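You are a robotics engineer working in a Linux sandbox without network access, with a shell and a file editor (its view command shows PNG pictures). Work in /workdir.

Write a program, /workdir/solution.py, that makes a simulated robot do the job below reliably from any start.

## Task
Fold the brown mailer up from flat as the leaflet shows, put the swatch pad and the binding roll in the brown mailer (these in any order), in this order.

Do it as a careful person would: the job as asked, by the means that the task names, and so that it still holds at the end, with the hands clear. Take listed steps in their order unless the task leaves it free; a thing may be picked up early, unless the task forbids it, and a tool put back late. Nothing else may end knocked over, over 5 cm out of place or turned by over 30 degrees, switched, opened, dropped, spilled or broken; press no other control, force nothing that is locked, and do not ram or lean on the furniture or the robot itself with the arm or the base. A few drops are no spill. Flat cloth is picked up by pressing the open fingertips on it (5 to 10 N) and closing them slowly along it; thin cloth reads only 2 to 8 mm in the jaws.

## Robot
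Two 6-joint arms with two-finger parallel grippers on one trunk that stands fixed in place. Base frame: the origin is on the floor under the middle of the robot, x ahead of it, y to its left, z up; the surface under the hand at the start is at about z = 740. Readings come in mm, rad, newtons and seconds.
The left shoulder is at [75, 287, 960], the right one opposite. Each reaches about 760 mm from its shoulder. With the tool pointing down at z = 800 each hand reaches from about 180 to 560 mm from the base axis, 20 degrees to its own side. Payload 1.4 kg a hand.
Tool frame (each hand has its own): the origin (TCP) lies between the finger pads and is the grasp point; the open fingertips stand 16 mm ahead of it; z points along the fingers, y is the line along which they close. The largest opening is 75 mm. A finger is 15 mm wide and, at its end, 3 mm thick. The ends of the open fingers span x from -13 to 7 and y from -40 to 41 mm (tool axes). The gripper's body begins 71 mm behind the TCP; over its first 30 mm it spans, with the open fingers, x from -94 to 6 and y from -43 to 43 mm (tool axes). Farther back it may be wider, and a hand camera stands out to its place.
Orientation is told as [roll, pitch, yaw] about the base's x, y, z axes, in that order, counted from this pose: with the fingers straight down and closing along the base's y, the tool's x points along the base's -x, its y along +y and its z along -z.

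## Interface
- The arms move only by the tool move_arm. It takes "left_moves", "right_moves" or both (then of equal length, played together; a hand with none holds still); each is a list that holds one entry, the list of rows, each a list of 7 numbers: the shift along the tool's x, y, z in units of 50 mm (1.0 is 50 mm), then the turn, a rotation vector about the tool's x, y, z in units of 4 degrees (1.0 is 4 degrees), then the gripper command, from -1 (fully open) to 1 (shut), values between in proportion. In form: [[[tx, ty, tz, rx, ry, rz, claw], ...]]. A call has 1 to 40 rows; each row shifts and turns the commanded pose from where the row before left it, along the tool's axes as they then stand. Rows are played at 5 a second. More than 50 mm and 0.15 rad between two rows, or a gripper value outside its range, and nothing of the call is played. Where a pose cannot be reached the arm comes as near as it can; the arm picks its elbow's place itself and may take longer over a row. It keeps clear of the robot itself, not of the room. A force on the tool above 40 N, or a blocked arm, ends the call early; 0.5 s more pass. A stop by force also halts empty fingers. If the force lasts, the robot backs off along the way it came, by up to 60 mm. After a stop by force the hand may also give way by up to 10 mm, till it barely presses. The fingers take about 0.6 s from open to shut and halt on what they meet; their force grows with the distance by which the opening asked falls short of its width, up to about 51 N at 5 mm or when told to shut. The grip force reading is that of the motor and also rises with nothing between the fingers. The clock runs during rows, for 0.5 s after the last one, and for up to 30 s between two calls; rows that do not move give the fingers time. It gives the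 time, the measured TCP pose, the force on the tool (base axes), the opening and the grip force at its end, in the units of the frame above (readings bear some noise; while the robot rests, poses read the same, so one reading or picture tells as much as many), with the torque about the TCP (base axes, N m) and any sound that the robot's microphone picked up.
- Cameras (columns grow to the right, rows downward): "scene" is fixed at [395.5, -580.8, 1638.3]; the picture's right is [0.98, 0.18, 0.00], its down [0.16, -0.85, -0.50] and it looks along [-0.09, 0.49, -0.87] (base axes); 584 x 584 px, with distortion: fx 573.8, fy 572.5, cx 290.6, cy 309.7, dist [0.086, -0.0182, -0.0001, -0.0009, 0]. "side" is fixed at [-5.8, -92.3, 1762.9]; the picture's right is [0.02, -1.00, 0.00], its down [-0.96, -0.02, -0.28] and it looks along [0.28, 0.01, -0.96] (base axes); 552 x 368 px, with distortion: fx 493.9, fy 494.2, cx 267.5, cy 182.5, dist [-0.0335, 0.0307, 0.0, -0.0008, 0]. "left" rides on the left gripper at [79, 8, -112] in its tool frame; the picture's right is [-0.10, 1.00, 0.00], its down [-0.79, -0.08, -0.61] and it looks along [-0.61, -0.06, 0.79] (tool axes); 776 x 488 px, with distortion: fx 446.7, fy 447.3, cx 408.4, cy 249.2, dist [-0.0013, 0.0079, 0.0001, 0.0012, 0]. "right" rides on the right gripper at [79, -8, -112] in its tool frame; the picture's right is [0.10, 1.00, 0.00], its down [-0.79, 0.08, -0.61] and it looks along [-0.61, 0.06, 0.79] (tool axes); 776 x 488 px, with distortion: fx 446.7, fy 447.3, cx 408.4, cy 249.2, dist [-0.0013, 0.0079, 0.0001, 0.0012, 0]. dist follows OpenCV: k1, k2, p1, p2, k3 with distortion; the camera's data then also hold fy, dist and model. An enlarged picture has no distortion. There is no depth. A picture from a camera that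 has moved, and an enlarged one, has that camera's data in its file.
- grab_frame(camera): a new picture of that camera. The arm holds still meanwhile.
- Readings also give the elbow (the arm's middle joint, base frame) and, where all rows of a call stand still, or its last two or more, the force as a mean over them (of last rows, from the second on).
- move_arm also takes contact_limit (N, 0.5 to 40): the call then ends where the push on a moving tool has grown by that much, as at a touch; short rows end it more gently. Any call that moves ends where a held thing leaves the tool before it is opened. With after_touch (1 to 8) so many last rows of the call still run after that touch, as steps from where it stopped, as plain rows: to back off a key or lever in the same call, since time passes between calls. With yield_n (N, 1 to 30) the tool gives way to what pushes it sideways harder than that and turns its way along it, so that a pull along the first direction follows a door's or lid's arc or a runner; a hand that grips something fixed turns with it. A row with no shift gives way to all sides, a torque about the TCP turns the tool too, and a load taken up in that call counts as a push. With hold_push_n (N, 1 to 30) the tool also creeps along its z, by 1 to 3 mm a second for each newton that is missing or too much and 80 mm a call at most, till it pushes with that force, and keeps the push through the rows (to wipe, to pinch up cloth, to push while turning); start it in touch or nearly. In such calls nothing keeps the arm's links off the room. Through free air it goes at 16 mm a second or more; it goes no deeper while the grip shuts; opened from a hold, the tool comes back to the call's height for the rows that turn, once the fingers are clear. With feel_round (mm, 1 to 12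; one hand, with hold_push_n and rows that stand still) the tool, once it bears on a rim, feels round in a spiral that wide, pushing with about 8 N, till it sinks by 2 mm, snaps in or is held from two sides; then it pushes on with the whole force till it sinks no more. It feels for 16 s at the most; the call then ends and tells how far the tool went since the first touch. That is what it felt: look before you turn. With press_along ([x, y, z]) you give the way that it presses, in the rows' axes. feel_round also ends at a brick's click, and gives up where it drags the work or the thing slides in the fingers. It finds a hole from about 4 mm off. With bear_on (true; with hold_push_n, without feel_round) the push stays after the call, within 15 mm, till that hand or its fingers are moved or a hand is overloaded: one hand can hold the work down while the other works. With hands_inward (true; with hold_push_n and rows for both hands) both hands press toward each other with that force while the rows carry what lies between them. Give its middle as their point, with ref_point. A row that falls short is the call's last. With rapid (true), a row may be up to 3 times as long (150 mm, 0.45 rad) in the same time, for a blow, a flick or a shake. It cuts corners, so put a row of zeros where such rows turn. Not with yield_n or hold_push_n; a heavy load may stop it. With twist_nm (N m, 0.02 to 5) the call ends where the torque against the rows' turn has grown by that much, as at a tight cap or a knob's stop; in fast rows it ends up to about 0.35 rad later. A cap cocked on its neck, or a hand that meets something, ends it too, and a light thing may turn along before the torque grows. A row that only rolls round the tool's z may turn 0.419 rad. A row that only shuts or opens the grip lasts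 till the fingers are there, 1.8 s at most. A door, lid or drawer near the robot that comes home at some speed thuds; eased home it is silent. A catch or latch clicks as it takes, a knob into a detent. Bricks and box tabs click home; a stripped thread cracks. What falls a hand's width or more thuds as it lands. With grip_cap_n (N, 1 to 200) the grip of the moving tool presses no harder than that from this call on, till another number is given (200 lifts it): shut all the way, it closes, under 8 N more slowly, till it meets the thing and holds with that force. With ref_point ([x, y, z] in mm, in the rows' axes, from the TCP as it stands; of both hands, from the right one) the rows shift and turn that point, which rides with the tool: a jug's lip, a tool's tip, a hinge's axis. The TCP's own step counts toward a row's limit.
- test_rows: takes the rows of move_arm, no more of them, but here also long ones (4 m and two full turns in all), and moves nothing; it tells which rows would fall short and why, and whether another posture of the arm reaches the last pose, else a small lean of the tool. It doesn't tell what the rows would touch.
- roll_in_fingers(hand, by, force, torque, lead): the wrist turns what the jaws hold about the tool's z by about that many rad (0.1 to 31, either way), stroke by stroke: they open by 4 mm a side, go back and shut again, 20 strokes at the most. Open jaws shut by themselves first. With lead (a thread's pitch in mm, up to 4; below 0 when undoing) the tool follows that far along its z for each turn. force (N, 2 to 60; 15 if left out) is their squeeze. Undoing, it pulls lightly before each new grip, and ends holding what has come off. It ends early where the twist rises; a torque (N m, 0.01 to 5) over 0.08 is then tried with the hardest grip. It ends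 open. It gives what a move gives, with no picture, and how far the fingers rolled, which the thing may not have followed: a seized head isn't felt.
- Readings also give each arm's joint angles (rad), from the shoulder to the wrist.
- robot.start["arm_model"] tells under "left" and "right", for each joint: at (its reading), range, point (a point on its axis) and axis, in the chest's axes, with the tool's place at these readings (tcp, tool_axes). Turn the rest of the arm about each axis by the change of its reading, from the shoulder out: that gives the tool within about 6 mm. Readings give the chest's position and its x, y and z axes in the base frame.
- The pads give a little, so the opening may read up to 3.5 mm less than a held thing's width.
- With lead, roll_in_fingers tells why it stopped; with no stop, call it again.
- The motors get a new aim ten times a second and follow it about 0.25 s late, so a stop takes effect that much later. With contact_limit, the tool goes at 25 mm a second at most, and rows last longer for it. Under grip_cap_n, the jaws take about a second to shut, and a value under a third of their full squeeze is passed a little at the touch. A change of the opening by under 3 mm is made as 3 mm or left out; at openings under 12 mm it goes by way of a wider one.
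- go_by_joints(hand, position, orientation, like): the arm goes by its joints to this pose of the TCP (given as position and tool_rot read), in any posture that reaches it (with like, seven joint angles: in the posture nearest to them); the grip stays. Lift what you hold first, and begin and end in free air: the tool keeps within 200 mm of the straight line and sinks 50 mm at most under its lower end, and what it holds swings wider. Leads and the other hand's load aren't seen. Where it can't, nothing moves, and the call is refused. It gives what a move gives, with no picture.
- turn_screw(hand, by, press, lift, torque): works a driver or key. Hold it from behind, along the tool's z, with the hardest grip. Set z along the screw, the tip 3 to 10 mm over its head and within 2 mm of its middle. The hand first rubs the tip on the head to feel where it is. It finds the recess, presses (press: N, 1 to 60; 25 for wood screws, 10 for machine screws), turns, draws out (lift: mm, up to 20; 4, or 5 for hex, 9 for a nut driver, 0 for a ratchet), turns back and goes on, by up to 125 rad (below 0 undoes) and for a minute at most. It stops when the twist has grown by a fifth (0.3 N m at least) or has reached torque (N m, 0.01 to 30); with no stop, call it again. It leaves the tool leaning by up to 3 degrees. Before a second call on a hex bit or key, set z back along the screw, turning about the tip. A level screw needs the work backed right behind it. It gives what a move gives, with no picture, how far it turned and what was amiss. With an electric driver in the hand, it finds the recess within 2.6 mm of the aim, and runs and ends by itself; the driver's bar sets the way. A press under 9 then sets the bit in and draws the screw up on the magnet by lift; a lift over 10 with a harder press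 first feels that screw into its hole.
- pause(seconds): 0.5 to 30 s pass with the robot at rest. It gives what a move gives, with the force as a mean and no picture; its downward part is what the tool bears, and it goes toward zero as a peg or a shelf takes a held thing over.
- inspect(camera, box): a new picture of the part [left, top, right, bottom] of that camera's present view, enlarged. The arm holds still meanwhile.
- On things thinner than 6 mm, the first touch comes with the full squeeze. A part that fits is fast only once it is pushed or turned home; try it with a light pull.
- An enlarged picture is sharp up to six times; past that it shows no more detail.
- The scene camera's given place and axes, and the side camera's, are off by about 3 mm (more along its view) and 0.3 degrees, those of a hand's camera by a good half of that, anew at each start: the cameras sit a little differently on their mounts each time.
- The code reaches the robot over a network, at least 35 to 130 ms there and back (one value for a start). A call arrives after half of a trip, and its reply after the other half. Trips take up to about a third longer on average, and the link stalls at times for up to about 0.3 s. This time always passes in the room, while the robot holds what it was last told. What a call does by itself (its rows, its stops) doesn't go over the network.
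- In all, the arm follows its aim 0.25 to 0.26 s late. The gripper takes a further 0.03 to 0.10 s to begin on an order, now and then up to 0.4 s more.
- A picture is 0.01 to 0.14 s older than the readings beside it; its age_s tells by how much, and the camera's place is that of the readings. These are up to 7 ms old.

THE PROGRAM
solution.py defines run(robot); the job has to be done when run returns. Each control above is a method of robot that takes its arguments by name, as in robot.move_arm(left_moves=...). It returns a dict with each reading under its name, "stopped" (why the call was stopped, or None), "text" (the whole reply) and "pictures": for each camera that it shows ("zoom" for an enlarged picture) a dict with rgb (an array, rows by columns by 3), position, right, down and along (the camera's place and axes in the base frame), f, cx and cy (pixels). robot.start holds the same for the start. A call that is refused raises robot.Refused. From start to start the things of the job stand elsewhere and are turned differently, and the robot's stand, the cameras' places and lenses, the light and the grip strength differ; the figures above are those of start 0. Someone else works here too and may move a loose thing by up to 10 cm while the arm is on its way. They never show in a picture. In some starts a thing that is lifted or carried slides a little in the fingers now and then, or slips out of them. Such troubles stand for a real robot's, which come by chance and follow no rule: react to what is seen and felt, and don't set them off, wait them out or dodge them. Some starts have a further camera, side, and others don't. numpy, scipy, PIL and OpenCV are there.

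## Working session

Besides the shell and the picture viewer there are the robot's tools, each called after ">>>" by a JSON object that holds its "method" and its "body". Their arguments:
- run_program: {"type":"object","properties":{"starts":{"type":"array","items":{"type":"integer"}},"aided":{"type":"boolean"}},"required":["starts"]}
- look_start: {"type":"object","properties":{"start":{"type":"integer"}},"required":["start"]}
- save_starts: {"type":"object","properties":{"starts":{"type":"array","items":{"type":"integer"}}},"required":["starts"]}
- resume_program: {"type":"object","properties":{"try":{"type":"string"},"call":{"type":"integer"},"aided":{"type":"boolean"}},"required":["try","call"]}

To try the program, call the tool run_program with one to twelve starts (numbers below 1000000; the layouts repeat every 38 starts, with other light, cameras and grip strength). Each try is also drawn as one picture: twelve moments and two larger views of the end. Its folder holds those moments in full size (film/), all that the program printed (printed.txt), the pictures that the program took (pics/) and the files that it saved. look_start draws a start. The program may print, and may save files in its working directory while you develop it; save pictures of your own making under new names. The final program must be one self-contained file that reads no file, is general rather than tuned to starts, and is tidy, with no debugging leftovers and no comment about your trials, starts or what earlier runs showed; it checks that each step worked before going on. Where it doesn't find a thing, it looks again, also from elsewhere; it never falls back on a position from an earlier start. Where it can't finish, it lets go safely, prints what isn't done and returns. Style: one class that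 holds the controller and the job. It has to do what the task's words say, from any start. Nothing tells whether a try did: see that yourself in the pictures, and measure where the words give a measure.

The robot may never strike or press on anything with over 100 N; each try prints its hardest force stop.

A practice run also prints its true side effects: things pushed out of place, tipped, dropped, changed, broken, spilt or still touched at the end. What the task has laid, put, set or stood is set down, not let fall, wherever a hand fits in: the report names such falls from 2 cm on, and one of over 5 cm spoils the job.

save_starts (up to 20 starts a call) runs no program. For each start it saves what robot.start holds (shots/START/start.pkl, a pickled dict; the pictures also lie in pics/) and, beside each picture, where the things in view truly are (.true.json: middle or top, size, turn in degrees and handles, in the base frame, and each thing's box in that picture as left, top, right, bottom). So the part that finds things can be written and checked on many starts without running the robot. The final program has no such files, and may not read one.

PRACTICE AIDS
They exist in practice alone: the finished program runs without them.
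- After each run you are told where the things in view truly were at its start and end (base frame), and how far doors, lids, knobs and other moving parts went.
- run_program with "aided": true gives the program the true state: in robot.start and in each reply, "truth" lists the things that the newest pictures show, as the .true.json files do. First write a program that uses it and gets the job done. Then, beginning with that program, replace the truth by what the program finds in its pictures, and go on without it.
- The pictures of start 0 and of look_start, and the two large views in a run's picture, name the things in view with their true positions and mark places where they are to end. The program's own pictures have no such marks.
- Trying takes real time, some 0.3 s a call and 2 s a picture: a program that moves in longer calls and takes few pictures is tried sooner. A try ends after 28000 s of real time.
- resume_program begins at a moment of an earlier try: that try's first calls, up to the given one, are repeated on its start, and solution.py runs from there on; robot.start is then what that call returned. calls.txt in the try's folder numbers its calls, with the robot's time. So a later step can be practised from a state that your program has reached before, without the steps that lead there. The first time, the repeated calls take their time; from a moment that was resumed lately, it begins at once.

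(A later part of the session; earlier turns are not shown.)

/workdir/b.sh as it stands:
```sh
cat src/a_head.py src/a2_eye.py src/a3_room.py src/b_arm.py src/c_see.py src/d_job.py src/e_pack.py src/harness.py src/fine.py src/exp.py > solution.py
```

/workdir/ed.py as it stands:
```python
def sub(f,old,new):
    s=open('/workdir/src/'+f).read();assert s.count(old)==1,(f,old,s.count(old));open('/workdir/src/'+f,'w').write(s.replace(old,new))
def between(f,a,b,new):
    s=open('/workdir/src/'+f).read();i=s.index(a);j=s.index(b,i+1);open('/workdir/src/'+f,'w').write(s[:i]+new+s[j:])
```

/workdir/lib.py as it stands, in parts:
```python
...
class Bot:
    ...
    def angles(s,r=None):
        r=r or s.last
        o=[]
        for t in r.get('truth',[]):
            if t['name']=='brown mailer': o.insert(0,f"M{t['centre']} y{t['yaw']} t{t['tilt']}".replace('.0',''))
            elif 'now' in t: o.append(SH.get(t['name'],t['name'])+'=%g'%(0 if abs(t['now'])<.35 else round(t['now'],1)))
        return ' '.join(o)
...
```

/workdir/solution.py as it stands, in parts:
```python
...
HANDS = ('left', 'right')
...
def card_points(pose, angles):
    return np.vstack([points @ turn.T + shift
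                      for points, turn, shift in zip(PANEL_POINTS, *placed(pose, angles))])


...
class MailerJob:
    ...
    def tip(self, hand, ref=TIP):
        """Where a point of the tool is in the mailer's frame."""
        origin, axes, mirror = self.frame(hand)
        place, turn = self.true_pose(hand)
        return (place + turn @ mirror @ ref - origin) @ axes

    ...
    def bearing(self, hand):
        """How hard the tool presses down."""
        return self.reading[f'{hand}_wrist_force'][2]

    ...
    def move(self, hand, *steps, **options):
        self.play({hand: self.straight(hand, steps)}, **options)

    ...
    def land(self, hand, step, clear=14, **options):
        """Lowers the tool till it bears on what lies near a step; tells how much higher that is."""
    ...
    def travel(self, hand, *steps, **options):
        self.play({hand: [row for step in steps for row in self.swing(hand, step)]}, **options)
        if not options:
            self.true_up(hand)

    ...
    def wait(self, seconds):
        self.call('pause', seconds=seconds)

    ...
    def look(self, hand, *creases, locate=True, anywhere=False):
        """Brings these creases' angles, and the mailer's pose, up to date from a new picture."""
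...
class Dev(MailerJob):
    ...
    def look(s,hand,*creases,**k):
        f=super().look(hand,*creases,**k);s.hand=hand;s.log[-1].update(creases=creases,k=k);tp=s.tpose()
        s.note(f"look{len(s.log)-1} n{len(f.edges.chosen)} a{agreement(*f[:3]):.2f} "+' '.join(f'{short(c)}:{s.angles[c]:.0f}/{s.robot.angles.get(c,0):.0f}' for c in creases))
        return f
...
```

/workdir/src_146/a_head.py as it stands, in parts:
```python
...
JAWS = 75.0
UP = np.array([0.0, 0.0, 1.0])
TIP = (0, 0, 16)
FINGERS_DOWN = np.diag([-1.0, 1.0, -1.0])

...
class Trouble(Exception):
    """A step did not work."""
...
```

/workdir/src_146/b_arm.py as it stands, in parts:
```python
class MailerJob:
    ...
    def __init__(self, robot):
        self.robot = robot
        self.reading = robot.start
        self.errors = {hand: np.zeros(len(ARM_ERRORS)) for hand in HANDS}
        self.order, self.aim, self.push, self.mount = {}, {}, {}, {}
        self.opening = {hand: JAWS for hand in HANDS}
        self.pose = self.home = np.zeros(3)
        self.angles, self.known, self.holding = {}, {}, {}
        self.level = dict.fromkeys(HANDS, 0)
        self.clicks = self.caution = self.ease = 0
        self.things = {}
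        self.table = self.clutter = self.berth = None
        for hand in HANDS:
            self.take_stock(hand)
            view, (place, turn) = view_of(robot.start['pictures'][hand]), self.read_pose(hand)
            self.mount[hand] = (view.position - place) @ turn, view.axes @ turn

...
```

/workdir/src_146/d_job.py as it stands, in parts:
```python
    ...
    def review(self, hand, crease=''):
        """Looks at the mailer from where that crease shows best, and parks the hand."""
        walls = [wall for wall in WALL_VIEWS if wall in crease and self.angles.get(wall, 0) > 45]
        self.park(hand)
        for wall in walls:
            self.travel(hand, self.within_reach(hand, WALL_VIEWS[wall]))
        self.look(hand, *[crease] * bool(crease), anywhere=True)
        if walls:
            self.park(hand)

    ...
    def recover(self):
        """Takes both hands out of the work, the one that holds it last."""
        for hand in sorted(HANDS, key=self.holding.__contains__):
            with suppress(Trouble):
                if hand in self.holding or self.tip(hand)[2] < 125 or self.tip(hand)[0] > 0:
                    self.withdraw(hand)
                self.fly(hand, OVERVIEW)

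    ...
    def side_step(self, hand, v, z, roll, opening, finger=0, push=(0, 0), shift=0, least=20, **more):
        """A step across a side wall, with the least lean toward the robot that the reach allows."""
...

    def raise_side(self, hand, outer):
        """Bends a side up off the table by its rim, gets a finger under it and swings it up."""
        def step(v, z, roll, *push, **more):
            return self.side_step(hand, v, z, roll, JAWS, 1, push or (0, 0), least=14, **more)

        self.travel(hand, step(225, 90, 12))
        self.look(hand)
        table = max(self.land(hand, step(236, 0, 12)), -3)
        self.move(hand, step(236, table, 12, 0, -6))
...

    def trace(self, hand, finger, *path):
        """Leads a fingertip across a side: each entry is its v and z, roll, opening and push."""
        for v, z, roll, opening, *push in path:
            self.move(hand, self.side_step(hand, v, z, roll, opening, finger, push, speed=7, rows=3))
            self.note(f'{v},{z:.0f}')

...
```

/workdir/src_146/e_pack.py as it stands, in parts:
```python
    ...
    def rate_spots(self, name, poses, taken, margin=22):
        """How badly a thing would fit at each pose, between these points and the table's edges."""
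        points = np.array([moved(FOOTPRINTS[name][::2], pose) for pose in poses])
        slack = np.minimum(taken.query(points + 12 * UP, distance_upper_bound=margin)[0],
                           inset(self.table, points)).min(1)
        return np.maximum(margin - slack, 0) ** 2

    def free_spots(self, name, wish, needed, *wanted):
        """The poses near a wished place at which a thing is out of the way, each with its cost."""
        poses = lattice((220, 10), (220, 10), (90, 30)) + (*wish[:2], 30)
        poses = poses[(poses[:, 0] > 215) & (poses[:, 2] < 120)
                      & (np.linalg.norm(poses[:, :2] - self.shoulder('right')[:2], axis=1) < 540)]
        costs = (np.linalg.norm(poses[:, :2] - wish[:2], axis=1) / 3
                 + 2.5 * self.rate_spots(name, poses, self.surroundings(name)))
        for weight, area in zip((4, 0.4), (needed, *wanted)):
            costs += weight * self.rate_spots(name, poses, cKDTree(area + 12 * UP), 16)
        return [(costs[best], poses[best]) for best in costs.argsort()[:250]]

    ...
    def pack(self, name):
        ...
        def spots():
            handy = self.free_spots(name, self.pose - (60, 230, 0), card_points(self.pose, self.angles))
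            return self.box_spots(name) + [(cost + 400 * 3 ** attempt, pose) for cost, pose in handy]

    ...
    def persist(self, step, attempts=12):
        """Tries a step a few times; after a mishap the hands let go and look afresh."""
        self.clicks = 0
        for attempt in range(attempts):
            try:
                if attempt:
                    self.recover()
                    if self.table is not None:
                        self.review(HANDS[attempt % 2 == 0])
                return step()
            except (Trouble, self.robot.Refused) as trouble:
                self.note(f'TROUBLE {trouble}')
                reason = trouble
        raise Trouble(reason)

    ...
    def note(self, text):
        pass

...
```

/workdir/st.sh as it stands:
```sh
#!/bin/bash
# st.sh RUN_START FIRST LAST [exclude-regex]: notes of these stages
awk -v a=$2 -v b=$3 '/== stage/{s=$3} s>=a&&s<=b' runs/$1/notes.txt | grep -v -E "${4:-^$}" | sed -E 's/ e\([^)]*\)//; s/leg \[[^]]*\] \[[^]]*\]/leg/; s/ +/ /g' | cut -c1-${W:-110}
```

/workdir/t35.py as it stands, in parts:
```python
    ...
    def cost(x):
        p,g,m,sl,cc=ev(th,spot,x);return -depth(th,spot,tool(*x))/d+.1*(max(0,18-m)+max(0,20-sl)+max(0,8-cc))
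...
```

```bash
cd /workdir; cat > e147.py <<'EOF'
from ed import *
between('d_job.py','    def raise_side(self, hand, outer):','    def trace(self','''    def bend_rim_up(self, hand):
        """Pushes a flat side's rim in and up till its top crease gives; tells how far in it lay."""
        def step(v, z, *push, **more):
            return self.side_step(hand, v, z, 12, JAWS, 1, push or (0, 0), least=14, **more)

        self.travel(hand, step(225, 90))
        self.look(hand)
        table = max(self.land(hand, step(236, 0)), -3)
        self.move(hand, step(236, table, 0, -6))
        for _ in range(4):
            self.move(hand, step(225, table, -11, -7, speed=2, rows=3))
            self.note(f'rim {table:.1f}')
            if abs(self.bearing(hand) - 7) < 3:
                break
            table += (self.bearing(hand) - 7) / 5
        low, shift = self.tip(hand)[2], 0
        for z in (4, 6, 12, 22, 31, 38, 43, 47, 50, 53, 56):
            v = 163 + np.sqrt(62 ** 2 - z ** 2)
            self.move(hand, step(v + shift, table + z, -max(9 - z / 16, 6.5), 0, rows=2))
            ahead = self.tip(hand, OUTER_TIP)[1] - v
            self.note(f'lift{z} {ahead:.0f}')
            if ahead < min(shift - 17, -22):
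                return shift * (z > 6)
            if self.tip(hand)[2] > low + 45.5:
                break
            shift = np.clip(ahead, -18, 0) if z < 20 else shift
        self.wait(4)
        self.note('held')
        return shift

    def raise_side(self, hand, outer):
        """Gets a fingertip under a side, close to its top crease, and swings the side up."""
        def step(v, z, *push, roll=38, **more):
            return self.side_step(hand, v, z, roll, JAWS, 1, push or (0, 0), least=14, **more)

        shift = self.bend_rim_up(hand)
        self.move(hand, step(222, min(self.tip(hand, OUTER_TIP)[2], 42), roll=20, speed=8),
                  step(245, 35, speed=10))
        self.note('free')
        table = self.level[hand] = self.land(hand, step(240, 0))
        self.move(hand, step(238, table + 4, rows=3), step(214, table + 4, -2, 0, speed=4))
        self.note(f'under {table:.1f}')
        if self.tip(hand, OUTER_TIP)[1] > 219:
            self.move(hand, step(238, table + 5, speed=6))
            raise Trouble('the finger does not get under the side')
        for v, z, *push in ((196, 10, -2, 0), (178, 22, -3, 1), (168, 37, -3, 2), (152, 53, -3, 1),
                            (130, 65, -3, 0), (108, 70, -3, 0)):
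            self.move(hand, step(v + 0.7 * shift, table + z, *push, speed=6))
            self.note(f'up{v}')
        self.wait(5)
        self.move(hand, step(150, 74, speed=12), step(205, 72, speed=14), step(235, 100))
        self.angles.update({outer: 44, f'{hand} top': 28, f'{hand} inner': 7})

''')
sub('a_head.py',"TIP = (0, 0, 16)\n","TIP, OUTER_TIP = (0, 0, 16), (0, JAWS / 2, 16)\n")
sub('e_pack.py','''        for weight, area in zip((4, 0.4), (needed, *wanted)):
            costs += weight * self.rate_spots(name, poses, cKDTree(area + 12 * UP), 16)
''','''        needed = np.vstack([card_points(self.pose, self.angles), *areas[:1]])
        for weight, area in zip((4, 0.4), (needed, *areas[1:])):
            costs += weight * self.rate_spots(name, poses, cKDTree(area + 12 * UP), 16)
        costs[costs > 900] = np.inf
''')
sub('e_pack.py','''    def free_spots(self, name, wish, needed, *wanted):
        """The poses near a wished place at which a thing is out of the way, each with its cost."""''','''    def free_spots(self, name, wish, *areas):
        """Poses with their costs: near a wished place, off the mailer and off these areas."""''')
sub('e_pack.py',"self.free_spots(name, self.pose - (60, 230, 0), card_points(self.pose, self.angles))","self.free_spots(name, self.pose - (60, 230, 0))")
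EOF
python3 e147.py; sh b.sh; python3 -c "import ast;ast.parse(open('solution.py').read())"; cat > src/exp.py <<'EOF'
LAST=20
def setup(j):
    pass
EOF
sh b.sh; grep -n "def raise_side" -A3 solution.py; sed -n 1,30p ed.py
```

```text
1452:    def raise_side(self, hand, outer):
1453-        """Gets a fingertip under a side, close to its top crease, and swings the side up."""
1454-        def step(v, z, *push, roll=38, **more):
1455-            return self.side_step(hand, v, z, roll, JAWS, 1, push or (0, 0), least=14, **more)
def sub(f,old,new):
    s=open('/workdir/src/'+f).read();assert s.count(old)==1,(f,old,s.count(old));open('/workdir/src/'+f,'w').write(s.replace(old,new))
def between(f,a,b,new):
    s=open('/workdir/src/'+f).read();i=s.index(a);j=s.index(b,i+1);open('/workdir/src/'+f,'w').write(s[:i]+new+s[j:])
```

>>> {"method": "resume_program", "body": {"try": "146_start122", "call": 567, "aided": true}}

```text
start 122: the program ran to its end; ended at 1325 s after 215 calls; force stops 0; side effects: mailer is still touched; picture: runs/147_start122/film.png
truly, at the start (base frame, mm): brown mailer middle [382.0, 163.0, 741.0], turned -110.0 degrees; swatch pad middle [409.0, -99.0, 752.0], turned -134.0 degrees; brown mailer inside top [386.0, 161.0, 743.0], turned -110.0 degrees; binding roll middle [238.0, -174.0, 756.0], turned 121.0 degrees; brown mailer front wall middle [295.0, 195.0, 741.0], turned to 0.0 degrees (shut 90.0, open 0.0); brown mailer back wall middle [469.0, 130.0, 741.0], turned to -0.0 degrees (shut 90.0, open 0.0); brown mailer right outer wall middle [336.0, 38.0, 741.0], turned to 0.0 degrees (shut 90.0, open 0.0); brown mailer left outer wall middle [428.0, 287.0, 741.0], turned to 0.0 degrees (shut 90.0, open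 0.0); brown mailer right front ear middle [251.0, 74.0, 741.0], turned to -0.0 degrees (shut 90.0, open 0.0); brown mailer left front ear middle [340.0, 315.0, 741.0], turned to -0.0 degrees (shut 90.0, open 0.0); brown mailer right wall top middle [325.0, 8.0, 741.0], turned to 0.0 degrees (shut 90.0, open 0.0); tray middle [289.0, -385.0, 767.0], turned -90.0 degrees; brown mailer right back ear middle [424.0, 10.0, 741.0], turned to 0.0 degrees (shut 90.0, open 0.0); brown mailer left wall top middle [439.0, 317.0, 741.0], turned to -0.0 degrees (shut 90.0, open 0.0); brown mailer left back ear middle [512.0, 251.0, 741.0], turned to 0.0 degrees (shut 90.0, open 0.0); brown mailer right inner wall middle [314.0, -22.0, 741.0], turned to 0.0 degrees (shut 90.0, open 0.0)
truly, at the end (base frame, mm): brown mailer middle [396.0, 142.0, 741.0], turned -81.0 degrees; swatch pad middle [342.0, -174.0, 752.0], turned 120.0 degrees; brown mailer inside top [399.0, 143.0, 743.0], turned -81.0 degrees; binding roll middle [238.0, -174.0, 756.0], turned 121.0 degrees; brown mailer left inner wall middle [381.0, 238.0, 771.0], turned to 87.0 degrees (shut 90.0, open 0.0); brown mailer left outer wall middle [380.0, 245.0, 771.0], turned to 89.5 degrees (shut 90.0, open 0.0); brown mailer left front ear middle [345.0, 236.0, 770.0], turned to 89.6 degrees (shut 90.0, open 0.0); brown mailer front wall middle [332.0, 133.0, 770.0], turned to 89.4 degrees (shut 90.0, open 0.0); brown mailer back wall middle [459.0, 152.0, 771.0], turned to 89.4 degrees (shut 90.0, open 0.0); brown mailer left wall top middle [380.0, 241.0, 799.0], turned to 92.3 degrees (shut 90.0, open 0.0); brown mailer lid middle [460.0, 152.0, 862.0], turned to 0.5 degrees (shut 90.0, open 0.0); brown mailer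 right inner wall middle [410.0, 47.0, 772.0], turned to 99.3 degrees (shut 90.0, open 0.0); brown mailer right outer wall middle [411.0, 40.0, 771.0], turned to 89.6 degrees (shut 90.0, open 0.0); brown mailer right front ear middle [375.0, 38.0, 770.0], turned to 89.6 degrees (shut 90.0, open 0.0); brown mailer right back ear middle [446.0, 49.0, 770.0], turned to 89.6 degrees (shut 90.0, open 0.0); brown mailer right wall top middle [411.0, 43.0, 800.0], turned to 79.9 degrees (shut 90.0, open 0.0)
truly, parts that move: brown mailer front wall turns from 90 (shut) to 0 (open) degrees: 0 at the start, 0 to 148.6 on the way, 89.4 at the end; brown mailer back wall turns from 90 (shut) to 0 (open) degrees: -0 at the start, -0.1 to 154.3 on the way, 89.4 at the end; brown mailer right outer wall turns from 90 (shut) to 0 (open) degrees: 0 at the start, -0.2 to 90.5 on the way, 89.6 at the end; brown mailer left outer wall turns from 90 (shut) to 0 (open) degrees: 0 at the start, -0.1 to 91.1 on the way, 89.5 at the end; brown mailer right front ear turns from 90 (shut) to 0 (open) degrees: -0 at the start, -35.6 to 146.8 on the way, 89.6 at the end; brown mailer left front ear turns from 90 (shut) to 0 (open) degrees: -0 at the start, -35.6 to 156.5 on the way, 89.6 at the end; brown mailer right wall top turns from 90 (shut) to 0 (open) degrees: 0 at the start, 0 to 84 on the way, 79.9 at the end; brown mailer right back ear turns from 90 (shut) to 0 (open) degrees: 0 at the start, -57.1 to 152.6 on the way, 89.6 at the end
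```

>>> {"method": "resume_program", "body": {"try": "146_start119", "call": 581, "aided": true}}

```text
start 119: the program ran to its end; ended at 1367 s after 173 calls; force stops 0; side effects: mailer is still touched; picture: runs/148_start119/film.png
truly, at the start (base frame, mm): brown mailer middle [385.0, 141.0, 741.0], turned -86.0 degrees; swatch pad middle [573.0, -130.0, 752.0], turned -44.0 degrees; brown mailer inside top [389.0, 141.0, 743.0], turned -86.0 degrees; binding roll middle [434.0, -136.0, 756.0], turned 24.0 degrees; brown mailer front wall middle [292.0, 134.0, 741.0], turned to 0.0 degrees (shut 90.0, open 0.0); brown mailer right front ear middle [303.0, 6.0, 741.0], turned to -0.0 degrees (shut 90.0, open 0.0); brown mailer left front ear middle [283.0, 262.0, 741.0], turned to -0.0 degrees (shut 90.0, open 0.0); brown mailer right outer wall middle [395.0, 9.0, 741.0], turned to 0.0 degrees (shut 90.0, open 0.0); brown mailer left outer wall middle [374.0, 273.0, 741.0], turned to 0.0 degrees (shut 90.0, open 0.0); brown mailer right wall top middle [397.0, -23.0, 741.0], turned to 0.0 degrees (shut 90.0, open 0.0); brown mailer back wall middle [477.0, 148.0, 741.0], turned to -0.0 degrees (shut 90.0, open 0.0); brown mailer left wall top middle [372.0, 305.0, 741.0], turned to 0.0 degrees (shut 90.0, open 0.0); brown mailer right inner wall middle [400.0, -55.0, 741.0], turned to 0.0 degrees (shut 90.0, open 0.0); brown mailer right back ear middle [486.0, 20.0, 741.0], turned to 0.0 degrees (shut 90.0, open 0.0); brown mailer left back ear middle [466.0, 276.0, 741.0], turned to 0.0 degrees (shut 90.0, open 0.0); brown mailer left inner wall middle [369.0, 337.0, 741.0], turned to 0.0 degrees (shut 90.0, open 0.0)
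truly, at the end (base frame, mm): brown mailer middle [438.0, 66.0, 741.0], turned -84.0 degrees; swatch pad middle [543.0, -200.0, 752.0], turned 59.0 degrees; brown mailer inside top [442.0, 67.0, 743.0], turned -84.0 degrees; binding roll middle [312.0, -172.0, 756.0], turned 162.0 degrees; brown mailer left inner wall middle [427.0, 162.0, 771.0], turned to 93.7 degrees (shut 90.0, open 0.0); brown mailer left outer wall middle [427.0, 169.0, 771.0], turned to 89.5 degrees (shut 90.0, open 0.0); brown mailer front wall middle [374.0, 59.0, 770.0], turned to 89.4 degrees (shut 90.0, open 0.0); brown mailer left front ear middle [391.0, 162.0, 770.0], turned to 89.6 degrees (shut 90.0, open 0.0); brown mailer left wall top middle [427.0, 166.0, 800.0], turned to 85.6 degrees (shut 90.0, open 0.0); brown mailer left back ear middle [462.0, 170.0, 770.0], turned to 89.6 degrees (shut 90.0, open 0.0); brown mailer back wall middle [502.0, 73.0, 771.0], turned to 89.4 degrees (shut 90.0, open 0.0); brown mailer lid middle [503.0, 73.0, 862.0], turned to -0.1 degrees (shut 90.0, open 0.0); brown mailer right inner wall middle [448.0, -29.0, 770.0], turned to 85.2 degrees (shut 90.0, open 0.0); brown mailer right front ear middle [413.0, -37.0, 770.0], turned to 89.6 degrees (shut 90.0, open 0.0); brown mailer right outer wall middle [449.0, -37.0, 771.0], turned to 89.5 degrees (shut 90.0, open 0.0); brown mailer right wall top middle [449.0, -33.0, 799.0], turned to 94.0 degrees (shut 90.0, open 0.0)
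truly, parts that move: brown mailer front wall turns from 90 (shut) to 0 (open) degrees: 0 at the start, 0 to 146.2 on the way, 89.4 at the end; brown mailer right front ear turns from 90 (shut) to 0 (open) degrees: -0 at the start, -27.8 to 151.9 on the way, 89.6 at the end; brown mailer left front ear turns from 90 (shut) to 0 (open) degrees: -0 at the start, -27.8 to 157.6 on the way, 89.6 at the end; brown mailer right outer wall turns from 90 (shut) to 0 (open) degrees: 0 at the start, 0 to 90.7 on the way, 89.5 at the end; brown mailer left outer wall turns from 90 (shut) to 0 (open) degrees: 0 at the start, 0 to 90.8 on the way, 89.5 at the end; brown mailer right wall top turns from 90 (shut) to 0 (open) degrees: 0 at the start, 0 to 99.8 on the way, 94 at the end; brown mailer back wall turns from 90 (shut) to 0 (open) degrees: -0 at the start, -0.2 to 153.2 on the way, 89.4 at the end; brown mailer left wall top turns from 90 (shut) to 0 (open) degrees: 0 at the start, 0 to 98.8 on the way, 85.6 at the end
```

```bash
cd /workdir; W=120 ./st.sh 147_start122 19 20 'saw|leg|true' | head -64; W=120 ./st.sh 148_start119 16 19 'saw|leg|true' | head -64
```

```text
== stage 19 at 1049.0
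[1050] look0 n188 a0.99 Ro:0/0: r(-70,218,150) F(-1,-1,-1) g75/0 front=89 back=89 Lo=90 Rfe=87 Lfe=90 Rbe=91 Lt=93 Lbe=9
[1053] look1 n53 a1.00 : r(-14,188,100) F(-2,0,0) g75/0 
[1063] rim -1.2: r(-24,175,11) F(0,5,8) g75/0 
[1064] lift4 -15: r(-20,174,14) F(-1,3,-1) g75/0 
[1065] lift6 -16: r(-21,172,13) F(-5,9,0) g75/0 Ro=2 
[1066] lift12 -15: r(-21,172,18) F(3,7,-1) g75/1 Rt=2 Ri=2 
[1067] lift22 -13: r(-20,171,28) F(1,6,0) g75/1 Rt=6 Ri=6 
[1068] lift31 -11: r(-20,169,38) F(-5,8,1) g75/0 Ro=4 Rt=11 Ri=11 
[1069] lift38 -9: r(-19,166,45) F(-1,7,1) g75/0 Rt=14 Ri=14 
[1070] lift43 -31: r(-14,140,56) F(-1,0,0) g75/0 Ro=0 Rt=2 Ri=-2 
[1071] lift47 -36: r(-12,132,61) F(-1,0,0) g75/0 
[1073] free: r(-15,217,61) F(-2,0,1) g75/0 
[1082] under 0.0: r(-16,181,31) F(-2,1,0) g75/0 
[1084] up196: r(-17,152,37) F(0,1,0) g75/0 
[1085] up178: r(-16,131,50) F(1,0,-1) g75/0 
[1086] up168: r(-16,119,68) F(0,1,-1) g75/0 
[1088] up152: r(-16,104,81) F(0,0,-2) g75/0 
[1090] up130: r(-15,83,94) F(-3,1,1) g75/0 
[1091] up108: r(-14,60,100) F(-2,1,1) g75/0 
[1101] look2 n142 a0.80 Ro:1/0: r(-71,220,148) F(1,0,-1) g75/0 
[1101] TROUBLE the crease of the right outer panel does not stay folded: r(-71,220,148) F(1,0,-1) g75/0 
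[1110] look3 n181 a0.90 : l(-60,213,150) F(1,1,1) g50/0 
[1118] hold: l(11,35,12) F(0,1,11) g50/0 
[1119] hold: l(12,35,11) F(-2,2,20) g50/0 
[1120] look4 n143 a0.80 Ro:1/0: r(-70,219,149) F(2,-1,0) g75/0 
[1123] look5 n29 a0.77 : r(-17,180,99) F(-1,1,1) g75/0 M[ 9 9 -4] 
[1135] rim -1.3: r(-22,180,10) F(0,6,11) g75/0 M[ 9 9 -4] 
[1136] rim -0.4: r(-22,180,10) F(0,7,11) g75/0 M[ 9 9 -4] 
[1138] rim 0.4: r(-22,179,10) F(0,6,8) g75/0 M[ 9 9 -4] 
[1139] lift4 -23: r(-17,167,17) F(1,0,0) g75/0 M[ 9 9 -4] 
[1140] free: r(-16,216,57) F(0,0,0) g75/0 M[ 9 9 -4] 
[1149] under 0.1: r(-17,183,30) F(0,1,0) g75/0 M[ 9 9 -3] 
[1151] up196: r(-16,178,26) F(-1,8,2) g75/0 M[ 9 9 -3] 
[1152] up178: r(-17,171,30) F(-1,13,0) g75/0 Rt=5 Ri=1 M[ 9 10 -3] 
[1154] up168: r(-16,165,46) F(-2,14,3) g75/0 Rt=13 Ri=10 M[ 9 12 -3] 
[1155] up152: r(-15,146,69) F(-2,15,17) g75/0 Rt=7 Ri=50 M[10 12 -3] 
[1157] up130: r(-15,96,92) F(-2,1,0) g75/0 Ri=43 M[10 12 -3] 
[1158] up108: r(-16,73,99) F(-2,1,0) g75/0 M[10 12 -3] 
[1168] look6 n178 a0.98 Ro:2/0: r(-65,235,148) F(0,0,-2) g75/0 
[1168] TROUBLE the crease of the right outer panel does not stay folded: r(-65,235,148) F(0,0,-2) g75/0 
[1176] look7 n193 a0.99 : r(-64,224,148) F(1,-1,0) g75/0 Rt=3 
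[1184] hold: l(14,34,11) F(-1,1,15) g50/0 M[ 3 -1 0] 
[1186] hold: l(14,34,12) F(-1,0,19) g50/0 M[ 3 -1 0] 
[1187] hold: l(13,35,10) F(-2,1,23) g50/0 M[ 3 -1 0] 
[1188] look8 n175 a0.97 Ro:2/0: r(-74,219,147) F(1,0,-1) g75/0 
[1191] look9 n46 a0.99 : r(-14,189,100) F(1,-1,1) g75/0 M[-1 1 1] 
[1202] rim -1.4: r(-24,181,9) F(-5,9,11) g75/1 M[-1 1 1] 
[1203] rim -0.6: r(-24,178,11) F(-3,6,9) g75/0 M[-1 1 1] 
[1204] lift4 -24: r(-13,165,19) F(1,-1,-1) g75/0 M[-1 1 1] 
[1206] free: r(-13,216,58) F(-1,0,1) g75/0 
[1214] under 0.6: r(-16,182,31) F(1,0,-1) g75/0 
[1215] up196: r(-16,163,37) F(0,0,-2) g75/0 
[1216] up178: r(-14,145,49) F(-1,0,-1) g75/0 Ro=4 Rt=6 Ri=50 
[1218] up168: r(-15,136,63) F(0,2,-2) g75/0 Ro=13 Rt=9 Ri=61 
[1219] up152: r(-15,123,78) F(0,3,-1) g75/0 Ro=24 Rt=11 Ri=73 M[-1 1 1] 
[1221] up130: r(-14,99,91) F(-3,3,1) g75/0 Ro=39 Rt=13 Ri=83 M[-1 1 1] 
[1222] up108: r(-15,75,98) F(-1,3,1) g75/0 Ro=58 
[1232] look10 n139 a0.87 Ro:29/58: r(-73,220,148) F(-2,1,0) g75/0 Rt=5 Ri=46 
== stage 20 at 1232.3
[1234] look11 n141 a0.89 : r(-69,220,150) F(1,0,-1) g75/0 
[1240] 160,50: r(-12,166,48) F(-2,2,0) g12/0 Ro=31 Ri=50 
[1241] 128,56: r(-12,132,58) F(0,4,3) g12/0 Ro=68 Ri=46 
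[1242] 108,62: r(-11,113,64) F(-3,3,1) g12/0 Ro=87 Rfe=89 
== stage 16 at 1119.5
[1133] hold: l(17,32,12) F(-5,2,23) g50/0 front=88 Rfe=90 Lfe=90 Lo=90 back=88 Lt=86 Rbe=89 Lbe=90 Li=94 Lw=6 M[ 2 -3 0]
[1146] plan 162 [21, (-180, 0, 21), array([330. , -69.2, -60. ])]: r(-74,393,172) F(2,0,0) g75/0 M[ 3 -3 0] 
[1156] plan 419 [21, (-180, 12, 21), array([ 538. , -207.2, 60. ])]: r(75,220,96) F(-3,2,0) g75/0 M[ 3 -3 0] 
[1164] at: r(114,212,14) F(0,0,0) g75/0 M[ 3 -3 0] 
[1167] grip: r(115,211,13) F(2,-1,0) g54/26 M[ 3 -3 0] 
[1172] over: r(76,277,49) F(2,1,-1) g54/26 M[ 3 -3 0] 
[1183] down 11: r(75,277,17) F(0,1,6) g54/26 M[ 3 -3 0] 
== stage 17 at 1191.7
[1195] look7 n101 a0.95 Rbe:79/89: r(-54,203,135) F(2,0,0) g0/41 
== stage 18 at 1199.0
[1202] look8 n114 a1.00 Rfe:91/90: r(-34,205,135) F(-1,1,0) g75/0 
== stage 19 at 1206.1
[1207] look9 n201 a0.97 Ro:1/1: r(-72,218,149) F(1,0,0) g75/0 
[1210] look10 n56 a1.00 : r(-15,189,100) F(1,-1,1) g75/0 
[1221] rim -1.5: r(-17,192,8) F(3,11,9) g75/1 
[1222] lift4 4: r(-17,192,10) F(1,8,-2) g75/1 
[1223] lift6 4: r(-17,192,12) F(-1,8,-2) g75/1 Ro=2 
[1224] lift12 4: r(-17,191,17) F(-1,7,0) g75/1 Rt=2 Ri=2 
[1225] lift22 5: r(-17,189,28) F(0,8,0) g75/1 Rt=7 Ri=7 
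[1226] lift31 5: r(-17,185,38) F(0,7,1) g75/1 Rt=12 Ri=12 
[1227] lift38 6: r(-17,181,45) F(0,7,0) g75/1 Rt=17 Ri=15 
[1228] lift43 -2: r(-17,169,51) F(-1,3,1) g75/1 Ro=7 Rt=24 Ri=18 
[1229] lift47 -6: r(-17,161,55) F(0,3,2) g75/1 Rt=32 Ri=20 
[1234] held: r(-16,157,56) F(0,2,0) g75/1 Ro=10 Ri=18 
[1236] free: r(-14,216,59) F(1,1,0) g75/0 Ro=0 Rt=14 Ri=7 
[1245] under -1.0: r(-16,181,29) F(1,1,0) g75/0 
[1247] up196: r(-17,164,34) F(0,0,-1) g75/0 Ro=5 Rt=19 Ri=9 
[1248] up178: r(-16,145,47) F(1,2,-2) g75/0 Ro=12 Rt=25 Ri=12 
[1250] up168: r(-16,138,60) F(0,4,0) g75/1 Ro=23 
[1251] up152: r(-15,121,77) F(2,2,0) g75/0 Ro=44 Rt=22 Ri=10 
[1253] up130: r(-16,97,90) F(-1,1,0) g75/0 Ro=68 Rt=19 
[1254] up108: r(-17,72,97) F(-2,0,0) g75/0 Ro=88 
[1265] look11 n187 a0.87 Ro:48/88: r(-70,220,151) F(-3,1,-1) g75/0 Rt=16 Ri=8 
```

```bash
cd /workdir; cat > e149.py <<'EOF'
from ed import *
between('d_job.py','    def bend_rim_up(self, hand):','        self.note(\'free\')','''    def bend_rim_up(self, hand):
        """Pushes a flat side's rim in and up till its top crease gives."""
        def step(v, z, *push, **more):
            return self.side_step(hand, v, z, 12, JAWS, 1, push or (0, 0), least=14, **more)

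        self.travel(hand, step(225, 90))
        self.look(hand)
        table, extra = max(self.land(hand, step(236, 0)), -3), 1.5 * (self.attempt % 3)
        self.move(hand, step(236, table, 0, -6))
        for _ in range(4):
            self.move(hand, step(225, table, -11 - extra, -7, speed=2, rows=3))
            self.note(f'rim {table:.1f}')
            if abs(self.bearing(hand) - 7) < 3:
                break
            table += (self.bearing(hand) - 7) / 5
        low, shift = self.tip(hand)[2], 0
        for z in (3, 6, 12, 22, 31, 38, 43, 47, 50, 53, 56):
            v, force = 163 + np.sqrt(62 ** 2 - z ** 2), np.interp(z, (43, 50), (9, 6.5)) + extra
            self.move(hand, step(v + shift, table + z, -force, 0, rows=2))
            ahead = self.tip(hand, OUTER_TIP)[1] - v
            self.note(f'lift{z} {ahead:.0f}')
            if ahead < shift - 2.1 * force or self.tip(hand)[2] > low + 45.5:
                break
            if z < 20:
                shift = np.clip(ahead - 3, -20, 0)
        self.wait(4)
        self.note('held')

    def raise_side(self, hand, outer):
        """Gets a fingertip under a side, close to its top crease, and swings the side up."""
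        def step(v, z, *push, roll=38, **more):
            return self.side_step(hand, v, z, roll, JAWS, 1, push or (0, 0), least=14, **more)

        self.bend_rim_up(hand)
        self.move(hand, step(222, np.clip(self.tip(hand, OUTER_TIP)[2], 8, 42), roll=20, speed=8),
                  step(245, 35, speed=10))
''')
sub('d_job.py',"step(v + 0.7 * shift, table + z, *push, speed=6)","step(v, table + z, *push, speed=6)")
sub('d_job.py',"f'{hand} top': 28, f'{hand} inner': 7})","f'{hand} top': 20, f'{hand} inner': 7})")
sub('d_job.py',"        self.look(hand, *[crease] * bool(crease), anywhere=True)\n","        self.look(hand, *[crease] * bool(crease), *[f'{hand} top'] * ('outer' in crease),\n                  anywhere=True)\n")
sub('b_arm.py',"self.clicks = self.caution = self.ease = 0","self.attempt = self.clicks = self.caution = self.ease = 0")
sub('e_pack.py',"""        for attempt in range(attempts):
            try:
                if attempt:
                    self.recover()
                    if self.table is not None:
                        self.review(HANDS[attempt % 2 == 0])
""","""        for self.attempt in range(attempts):
            try:
                if self.attempt:
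                    self.recover()
                    if self.table is not None:
                        self.review(HANDS[self.attempt % 2 == 0])
""")
EOF
python3 e149.py; sed -i 's/LAST=20/LAST=19/' src/exp.py; sh b.sh; python3 -c "import ast;ast.parse(open('solution.py').read())"; python3 smoke.py 148_119 19 | tail -1
```

```text
resume 148_start119 [['635', '1206.1']]
```

>>> {"method": "resume_program", "body": {"try": "146_start122", "call": 567, "aided": true}}

```text
start 122: the program ran to its end; ended at 1106 s after 45 calls; force stops 0; side effects: mailer is still touched; picture: runs/149_start122/film.png
truly, at the start (base frame, mm): brown mailer middle [382.0, 163.0, 741.0], turned -110.0 degrees; swatch pad middle [409.0, -99.0, 752.0], turned -134.0 degrees; brown mailer inside top [386.0, 161.0, 743.0], turned -110.0 degrees; binding roll middle [238.0, -174.0, 756.0], turned 121.0 degrees; brown mailer front wall middle [295.0, 195.0, 741.0], turned to 0.0 degrees (shut 90.0, open 0.0); brown mailer back wall middle [469.0, 130.0, 741.0], turned to -0.0 degrees (shut 90.0, open 0.0); brown mailer right outer wall middle [336.0, 38.0, 741.0], turned to 0.0 degrees (shut 90.0, open 0.0); brown mailer left outer wall middle [428.0, 287.0, 741.0], turned to 0.0 degrees (shut 90.0, open 0.0); brown mailer right front ear middle [251.0, 74.0, 741.0], turned to -0.0 degrees (shut 90.0, open 0.0); brown mailer left front ear middle [340.0, 315.0, 741.0], turned to -0.0 degrees (shut 90.0, open 0.0); brown mailer right wall top middle [325.0, 8.0, 741.0], turned to 0.0 degrees (shut 90.0, open 0.0); tray middle [289.0, -385.0, 767.0], turned -90.0 degrees; brown mailer right back ear middle [424.0, 10.0, 741.0], turned to 0.0 degrees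 (shut 90.0, open 0.0); brown mailer left wall top middle [439.0, 317.0, 741.0], turned to -0.0 degrees (shut 90.0, open 0.0); brown mailer left back ear middle [512.0, 251.0, 741.0], turned to 0.0 degrees (shut 90.0, open 0.0); brown mailer right inner wall middle [314.0, -22.0, 741.0], turned to 0.0 degrees (shut 90.0, open 0.0)
truly, at the end (base frame, mm): brown mailer middle [408.0, 135.0, 741.0], turned -82.0 degrees; swatch pad middle [342.0, -174.0, 752.0], turned 120.0 degrees; brown mailer inside top [412.0, 135.0, 743.0], turned -82.0 degrees; binding roll middle [238.0, -174.0, 756.0], turned 121.0 degrees; brown mailer left inner wall middle [395.0, 230.0, 771.0], turned to 86.6 degrees (shut 90.0, open 0.0); brown mailer left outer wall middle [394.0, 237.0, 771.0], turned to 89.5 degrees (shut 90.0, open 0.0); brown mailer front wall middle [344.0, 126.0, 770.0], turned to 89.1 degrees (shut 90.0, open 0.0); brown mailer left front ear middle [359.0, 229.0, 770.0], turned to 89.6 degrees (shut 90.0, open 0.0); brown mailer left wall top middle [395.0, 234.0, 799.0], turned to 92.7 degrees (shut 90.0, open 0.0); brown mailer back wall middle [472.0, 143.0, 771.0], turned to 89.3 degrees (shut 90.0, open 0.0); brown mailer lid middle [472.0, 143.0, 862.0], turned to 0.9 degrees (shut 90.0, open 0.0); brown mailer right inner wall middle [429.0, -20.0, 816.0], turned to 22.3 degrees (shut 90.0, open 0.0); brown mailer right back ear middle [457.0, 41.0, 770.0], turned to 90.8 degrees (shut 90.0, open 0.0); brown mailer right front ear middle [386.0, 30.0, 770.0], turned to 87.6 degrees (shut 90.0, open 0.0); brown mailer left lid wing middle [455.0, 256.0, 864.0], turned to 4.4 degrees (shut 90.0, open 0.0); brown mailer right wall top middle [427.0, -10.0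, 786.0], turned to 3.7 degrees (shut 90.0, open 0.0)
truly, parts that move: brown mailer front wall turns from 90 (shut) to 0 (open) degrees: 0 at the start, 0 to 89.1 on the way, 89.1 at the end; brown mailer back wall turns from 90 (shut) to 0 (open) degrees: -0 at the start, -0 to 89.3 on the way, 89.3 at the end; brown mailer right outer wall turns from 90 (shut) to 0 (open) degrees: 0 at the start, -0.1 to 84.9 on the way, 84.9 at the end; brown mailer left outer wall turns from 90 (shut) to 0 (open) degrees: 0 at the start, 0 to 89.5 on the way, 89.5 at the end; brown mailer right front ear turns from 90 (shut) to 0 (open) degrees: -0 at the start, -0 to 89.2 on the way, 87.6 at the end; brown mailer left front ear turns from 90 (shut) to 0 (open) degrees: -0 at the start, -0 to 89.6 on the way, 89.6 at the end; brown mailer right wall top turns from 90 (shut) to 0 (open) degrees: 0 at the start, 0 to 15.4 on the way, 3.7 at the end; brown mailer right back ear turns from 90 (shut) to 0 (open) degrees: 0 at the start, 0 to 90.8 on the way, 90.8 at the end
```

```bash
cd /workdir; W=120 ./st.sh 149_start122 19 20 'saw|leg|true' | head -44;  W=120 ./st.sh 147_start122 20 20 'saw|leg|true' | head -44; W=120 ./st.sh 148_start119 20 20 'saw|leg|true' | head -44
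```

```text
== stage 19 at 1049.0
[1050] look0 n186 a0.99 Ro:1/0 Rt:-0/-0: r(-70,218,150) F(-1,-1,-1) g75/0 front=89 back=89 Lo=90 Rfe=87 Lfe=90 Rbe=91 Lt
[1053] look1 n51 a1.00 : r(-14,188,99) F(-1,0,1) g75/0 
[1063] rim -1.8: r(-23,180,10) F(-3,8,9) g75/0 
[1064] lift3 -15: r(-18,174,13) F(-4,5,1) g75/0 
[1065] lift6 -16: r(-19,172,14) F(-2,10,0) g75/0 Ro=2 
[1066] lift12 -16: r(-19,171,19) F(0,10,-1) g75/0 Rt=3 Ri=3 
[1067] lift22 -15: r(-19,169,28) F(-2,9,-1) g75/0 Rt=8 Ri=8 
[1068] lift31 -15: r(-19,165,37) F(-1,8,1) g75/0 Ro=0 Rt=14 Ri=15 
[1069] lift38 -15: r(-19,160,45) F(0,8,3) g75/0 Ri=23 
[1070] lift43 -17: r(-19,154,50) F(-1,8,6) g75/1 Ri=32 
[1071] lift47 -17: r(-18,150,56) F(-3,8,6) g75/0 Ri=41 
[1076] held: r(-18,150,57) F(-3,7,5) g75/0 Rt=13 Ri=44 
[1078] free: r(-16,216,59) F(0,1,1) g75/0 Rt=2 Ri=21 
[1087] under 0.1: r(-16,181,32) F(1,1,-2) g75/0 
[1088] up196: r(-16,164,35) F(0,1,-1) g75/0 Ro=3 Rt=5 Ri=25 
[1090] up178: r(-17,143,48) F(0,1,0) g75/0 Ro=9 Rt=8 Ri=32 
[1091] up168: r(-17,136,62) F(2,1,-1) g75/0 Ro=20 Ri=30 
[1093] up152: r(-16,123,77) F(1,3,-2) g75/0 Ro=37 
[1094] up130: r(-15,96,92) F(-3,3,-1) g75/0 Ro=66 Rt=6 Ri=25 
[1096] up108: r(-15,75,98) F(-1,2,0) g75/0 Ro=84 Rfe=89 
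[1106] look2 n175 a0.98 Ro:44/85 Rt:21/4: r(-71,219,150) F(3,-1,-1) g75/0 Rfe=88 Rt=4 Ri=22 
== stage 20 at 1105.8
== stage 20 at 1232.3
[1234] look11 n141 a0.89 : r(-69,220,150) F(1,0,-1) g75/0 
[1240] 160,50: r(-12,166,48) F(-2,2,0) g12/0 Ro=31 Ri=50 
[1241] 128,56: r(-12,132,58) F(0,4,3) g12/0 Ro=68 Ri=46 
[1242] 108,62: r(-11,113,64) F(-3,3,1) g12/0 Ro=87 Rfe=89 
[1244] 103,62: r(-16,102,66) F(-4,8,11) g12/0 Ro=90 Rt=8 
[1245] 100,59: r(-14,103,65) F(-4,9,25) g12/0 Rfe=91 Rt=12 
[1246] 98,57: r(-13,107,62) F(-1,6,28) g12/0 Rbe=93 
[1250] held: r(-13,107,62) F(-3,5,27) g12/0 
[1252] 108,65: r(-11,114,65) F(2,-1,1) g12/0 Ro=86 Rfe=89 Rt=6 Rbe=91 
[1253] 103,65: r(-16,102,67) F(-3,6,8) g12/0 Ro=90 Rt=8 
[1254] 100,62: r(-14,104,66) F(-3,9,22) g12/0 Rt=11 
[1255] 98,60: r(-12,106,64) F(-2,6,27) g12/0 
[1260] held: r(-12,106,64) F(-3,6,27) g12/0 
[1261] 108,68: r(-11,113,66) F(-1,0,0) g12/0 Ro=87 Rt=6 
[1262] 103,68: r(-16,100,70) F(2,3,4) g12/0 Ro=90 Rt=10 Ri=50 
[1264] 100,65: r(-13,99,67) F(-1,5,19) g12/0 Rt=20 Ri=65 
[1265] 98,63: r(-11,98,59) F(0,1,8) g13/3 Ro=87 Rt=84 Ri=58 
[1269] held: r(-11,97,58) F(1,0,7) g13/3 Rbe=89 Ri=62 
[1270] 108,71: r(-11,114,71) F(3,-1,-1) g12/0 Ro=59 Rfe=88 Rt=47 Ri=47 
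[1272] 103,71: r(-15,92,74) F(-4,2,0) g12/0 Ro=63 Rt=50 
[1273] 110,76: r(-12,116,76) F(-1,0,-1) g12/0 Ro=52 Rt=47 
[1275] 175,85: r(-12,182,83) F(3,-2,0) g12/0 
[1279] 150,66: r(-13,173,42) F(-2,1,1) g66/0 
[1281] 122,74: r(-13,143,50) F(-1,1,0) g63/0 
[1282] 104,77: r(-13,121,58) F(0,1,0) g57/0 Ro=55 
[1284] 86,76: r(-12,102,61) F(0,1,-1) g50/0 Ro=67 
[1285] 68,70: r(-13,85,60) F(0,2,0) g44/1 Ro=87 Rfe=89 
[1286] 67,59: r(-12,86,53) F(-1,2,1) g44/0 Ro=85 Rt=54 Ri=52 
[1288] 69,43: r(-12,88,39) F(-3,2,2) g36/1 Rt=68 Ri=65 
[1289] 73,30: r(-12,89,31) F(-2,3,2) g33/1 Ro=88 Rt=74 Ri=71 
[1290] 85,23: r(-10,95,26) F(0,-2,1) g20/1 Rt=83 Ri=81 
[1294] pinch: r(-13,97,21) F(1,0,3) g9/59 Ro=90 Rt=72 Ri=108 
[1298] regrip: r(-12,98,20) F(1,0,2) g9/36 
[1300] slide26: r(-12,100,17) F(0,0,28) g9/36 
[1301] slide22: r(-12,101,15) F(-2,-1,30) g9/36 Rt=74 Ri=106 
[1302] slide19: r(-13,101,14) F(-2,-1,32) g9/36 
[1303] slide17: r(-13,101,14) F(-2,0,32) g9/36 Rt=77 Ri=103 
[1304] slide15: r(-12,102,13) F(-4,-2,32) g9/36 Rt=79 Ri=101 
[1306] slide13: r(-12,102,13) F(-5,0,32) g9/36 CLICKCLICK
[1320] press14: r(-9,100,62) F(0,0,19) g0/46 Ri=100 
[1321] press22: r(-9,102,61) F(-2,0,24) g0/46 
[1325] look12 n150 a0.96 : r(-70,222,149) F(-1,0,-2) g0/46 M[0 3 0] 
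== stage 20 at 1264.6
[1280] slid: l(16,31,12) F(-2,1,16) g50/0 M[ 6 -2 0] 
[1281] slid: l(21,28,13) F(3,-1,8) g50/0 M[16 -5 0] 
[1282] slid: l(21,28,13) F(5,0,11) g50/0 M[15 -5 -1] 
[1284] slid: l(19,29,12) F(6,-1,14) g50/0 M[14 -5 0] 
[1285] hold: l(20,27,13) F(-2,2,16) g50/0 M[14 -5 0] 
[1286] hold: l(21,28,13) F(-4,3,25) g50/0 M[14 -5 0] 
[1287] look12 n197 a0.86 : r(-81,218,151) F(3,-1,0) g75/0 M[ 4 -1 0] 
[1292] 160,50: r(-14,161,49) F(1,0,0) g13/0 Ro=46 M[ 4 -1 0] 
[1294] 128,56: r(-12,126,59) F(-1,2,1) g13/0 Ro=78 M[ 4 -1 0] 
[1295] 108,60: r(-13,112,63) F(-3,3,3) g13/0 Ro=90 Rt=18 Rbe=90 M[ 4 -1 0] 
[1297] 103,60: r(-13,110,63) F(-2,11,10) g13/0 Rfe=94 Rt=32 Rbe=94 M[ 4 -1 0] 
[1298] 100,57: r(-11,105,60) F(-1,7,16) g13/0 Rfe=98 Rt=93 Rbe=98 M[ 4 -1 0] 
[1299] 98,55: r(-10,104,60) F(-1,6,26) g13/0 Rt=98 M[ 4 -1 0] 
[1304] held: r(-10,104,60) F(-2,5,26) g13/0 M[ 4 -1 0] 
[1305] 108,63: r(-12,112,64) F(3,0,0) g13/0 Rfe=90 Ro=84 Rt=62 Rbe=89 M[ 4 -1 0] 
[1306] 103,63: r(-14,94,67) F(-3,2,1) g13/1 Ro=90 Rt=66 M[ 4 -1 0] 
[1308] 110,76: r(-13,115,76) F(1,-1,-1) g13/0 Ro=68 Rt=63 M[ 4 -1 0] 
[1310] 175,85: r(-13,180,83) F(1,1,-1) g13/0 Ro=52 Rt=57 M[ 4 -1 0] 
[1314] 150,66: r(-14,170,44) F(-1,0,0) g66/0 M[ 4 -1 0] 
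[1316] 122,74: r(-13,142,51) F(1,0,0) g66/0 Ro=60 M[ 4 -1 0] 
[1317] 104,77: r(-14,121,58) F(1,1,-2) g59/0 Ro=70 Rt=60 M[ 4 -1 0] 
[1319] 86,76: r(-14,100,62) F(0,1,0) g49/0 Ro=77 Rt=65 M[ 4 -1 0] 
[1320] 68,70: r(-14,87,58) F(0,5,2) g45/1 Ro=90 Rt=69 M[ 4 -1 0] 
[1322] 67,59: r(-14,86,53) F(-1,2,2) g42/0 Rt=83 Ri=11 M[ 4 -1 0] 
[1323] 69,43: r(-14,87,41) F(-3,4,5) g37/2 Rt=100 Ri=19 M[ 4 -1 0] 
[1324] 73,30: r(-14,89,34) F(-3,3,5) g32/1 Ri=39 M[ 4 -1 0] 
[1326] 85,23: r(-13,96,29) F(0,0,8) g21/5 Ri=59 M[ 4 -1 0] 
[1330] pinch: r(-13,95,30) F(-2,4,12) g18/53 Rt=86 Ri=76 M[ 4 -1 0] 
[1338] pinch: r(-20,101,16) F(-1,1,0) g9/53 Rt=80 Ri=100 M[ 5 -1 0] 
[1342] regrip: r(-22,100,16) F(2,-1,0) g9/30 M[ 5 -1 0] 
[1344] slide26: r(-22,101,14) F(-1,-1,27) g9/30 M[ 5 -1 0] 
[1345] slide22: r(-23,102,11) F(-2,0,28) g9/30 M[ 5 -1 0] 
[1360] press14: r(-11,96,62) F(0,1,17) g0/41 Rt=94 Ri=86 M[ 5 -1 0] 
[1362] press22: r(-11,97,61) F(0,1,24) g0/41 M[ 5 -1 0] 
[1366] look13 n152 a0.95 : r(-73,219,148) F(-1,0,0) g0/41 
```

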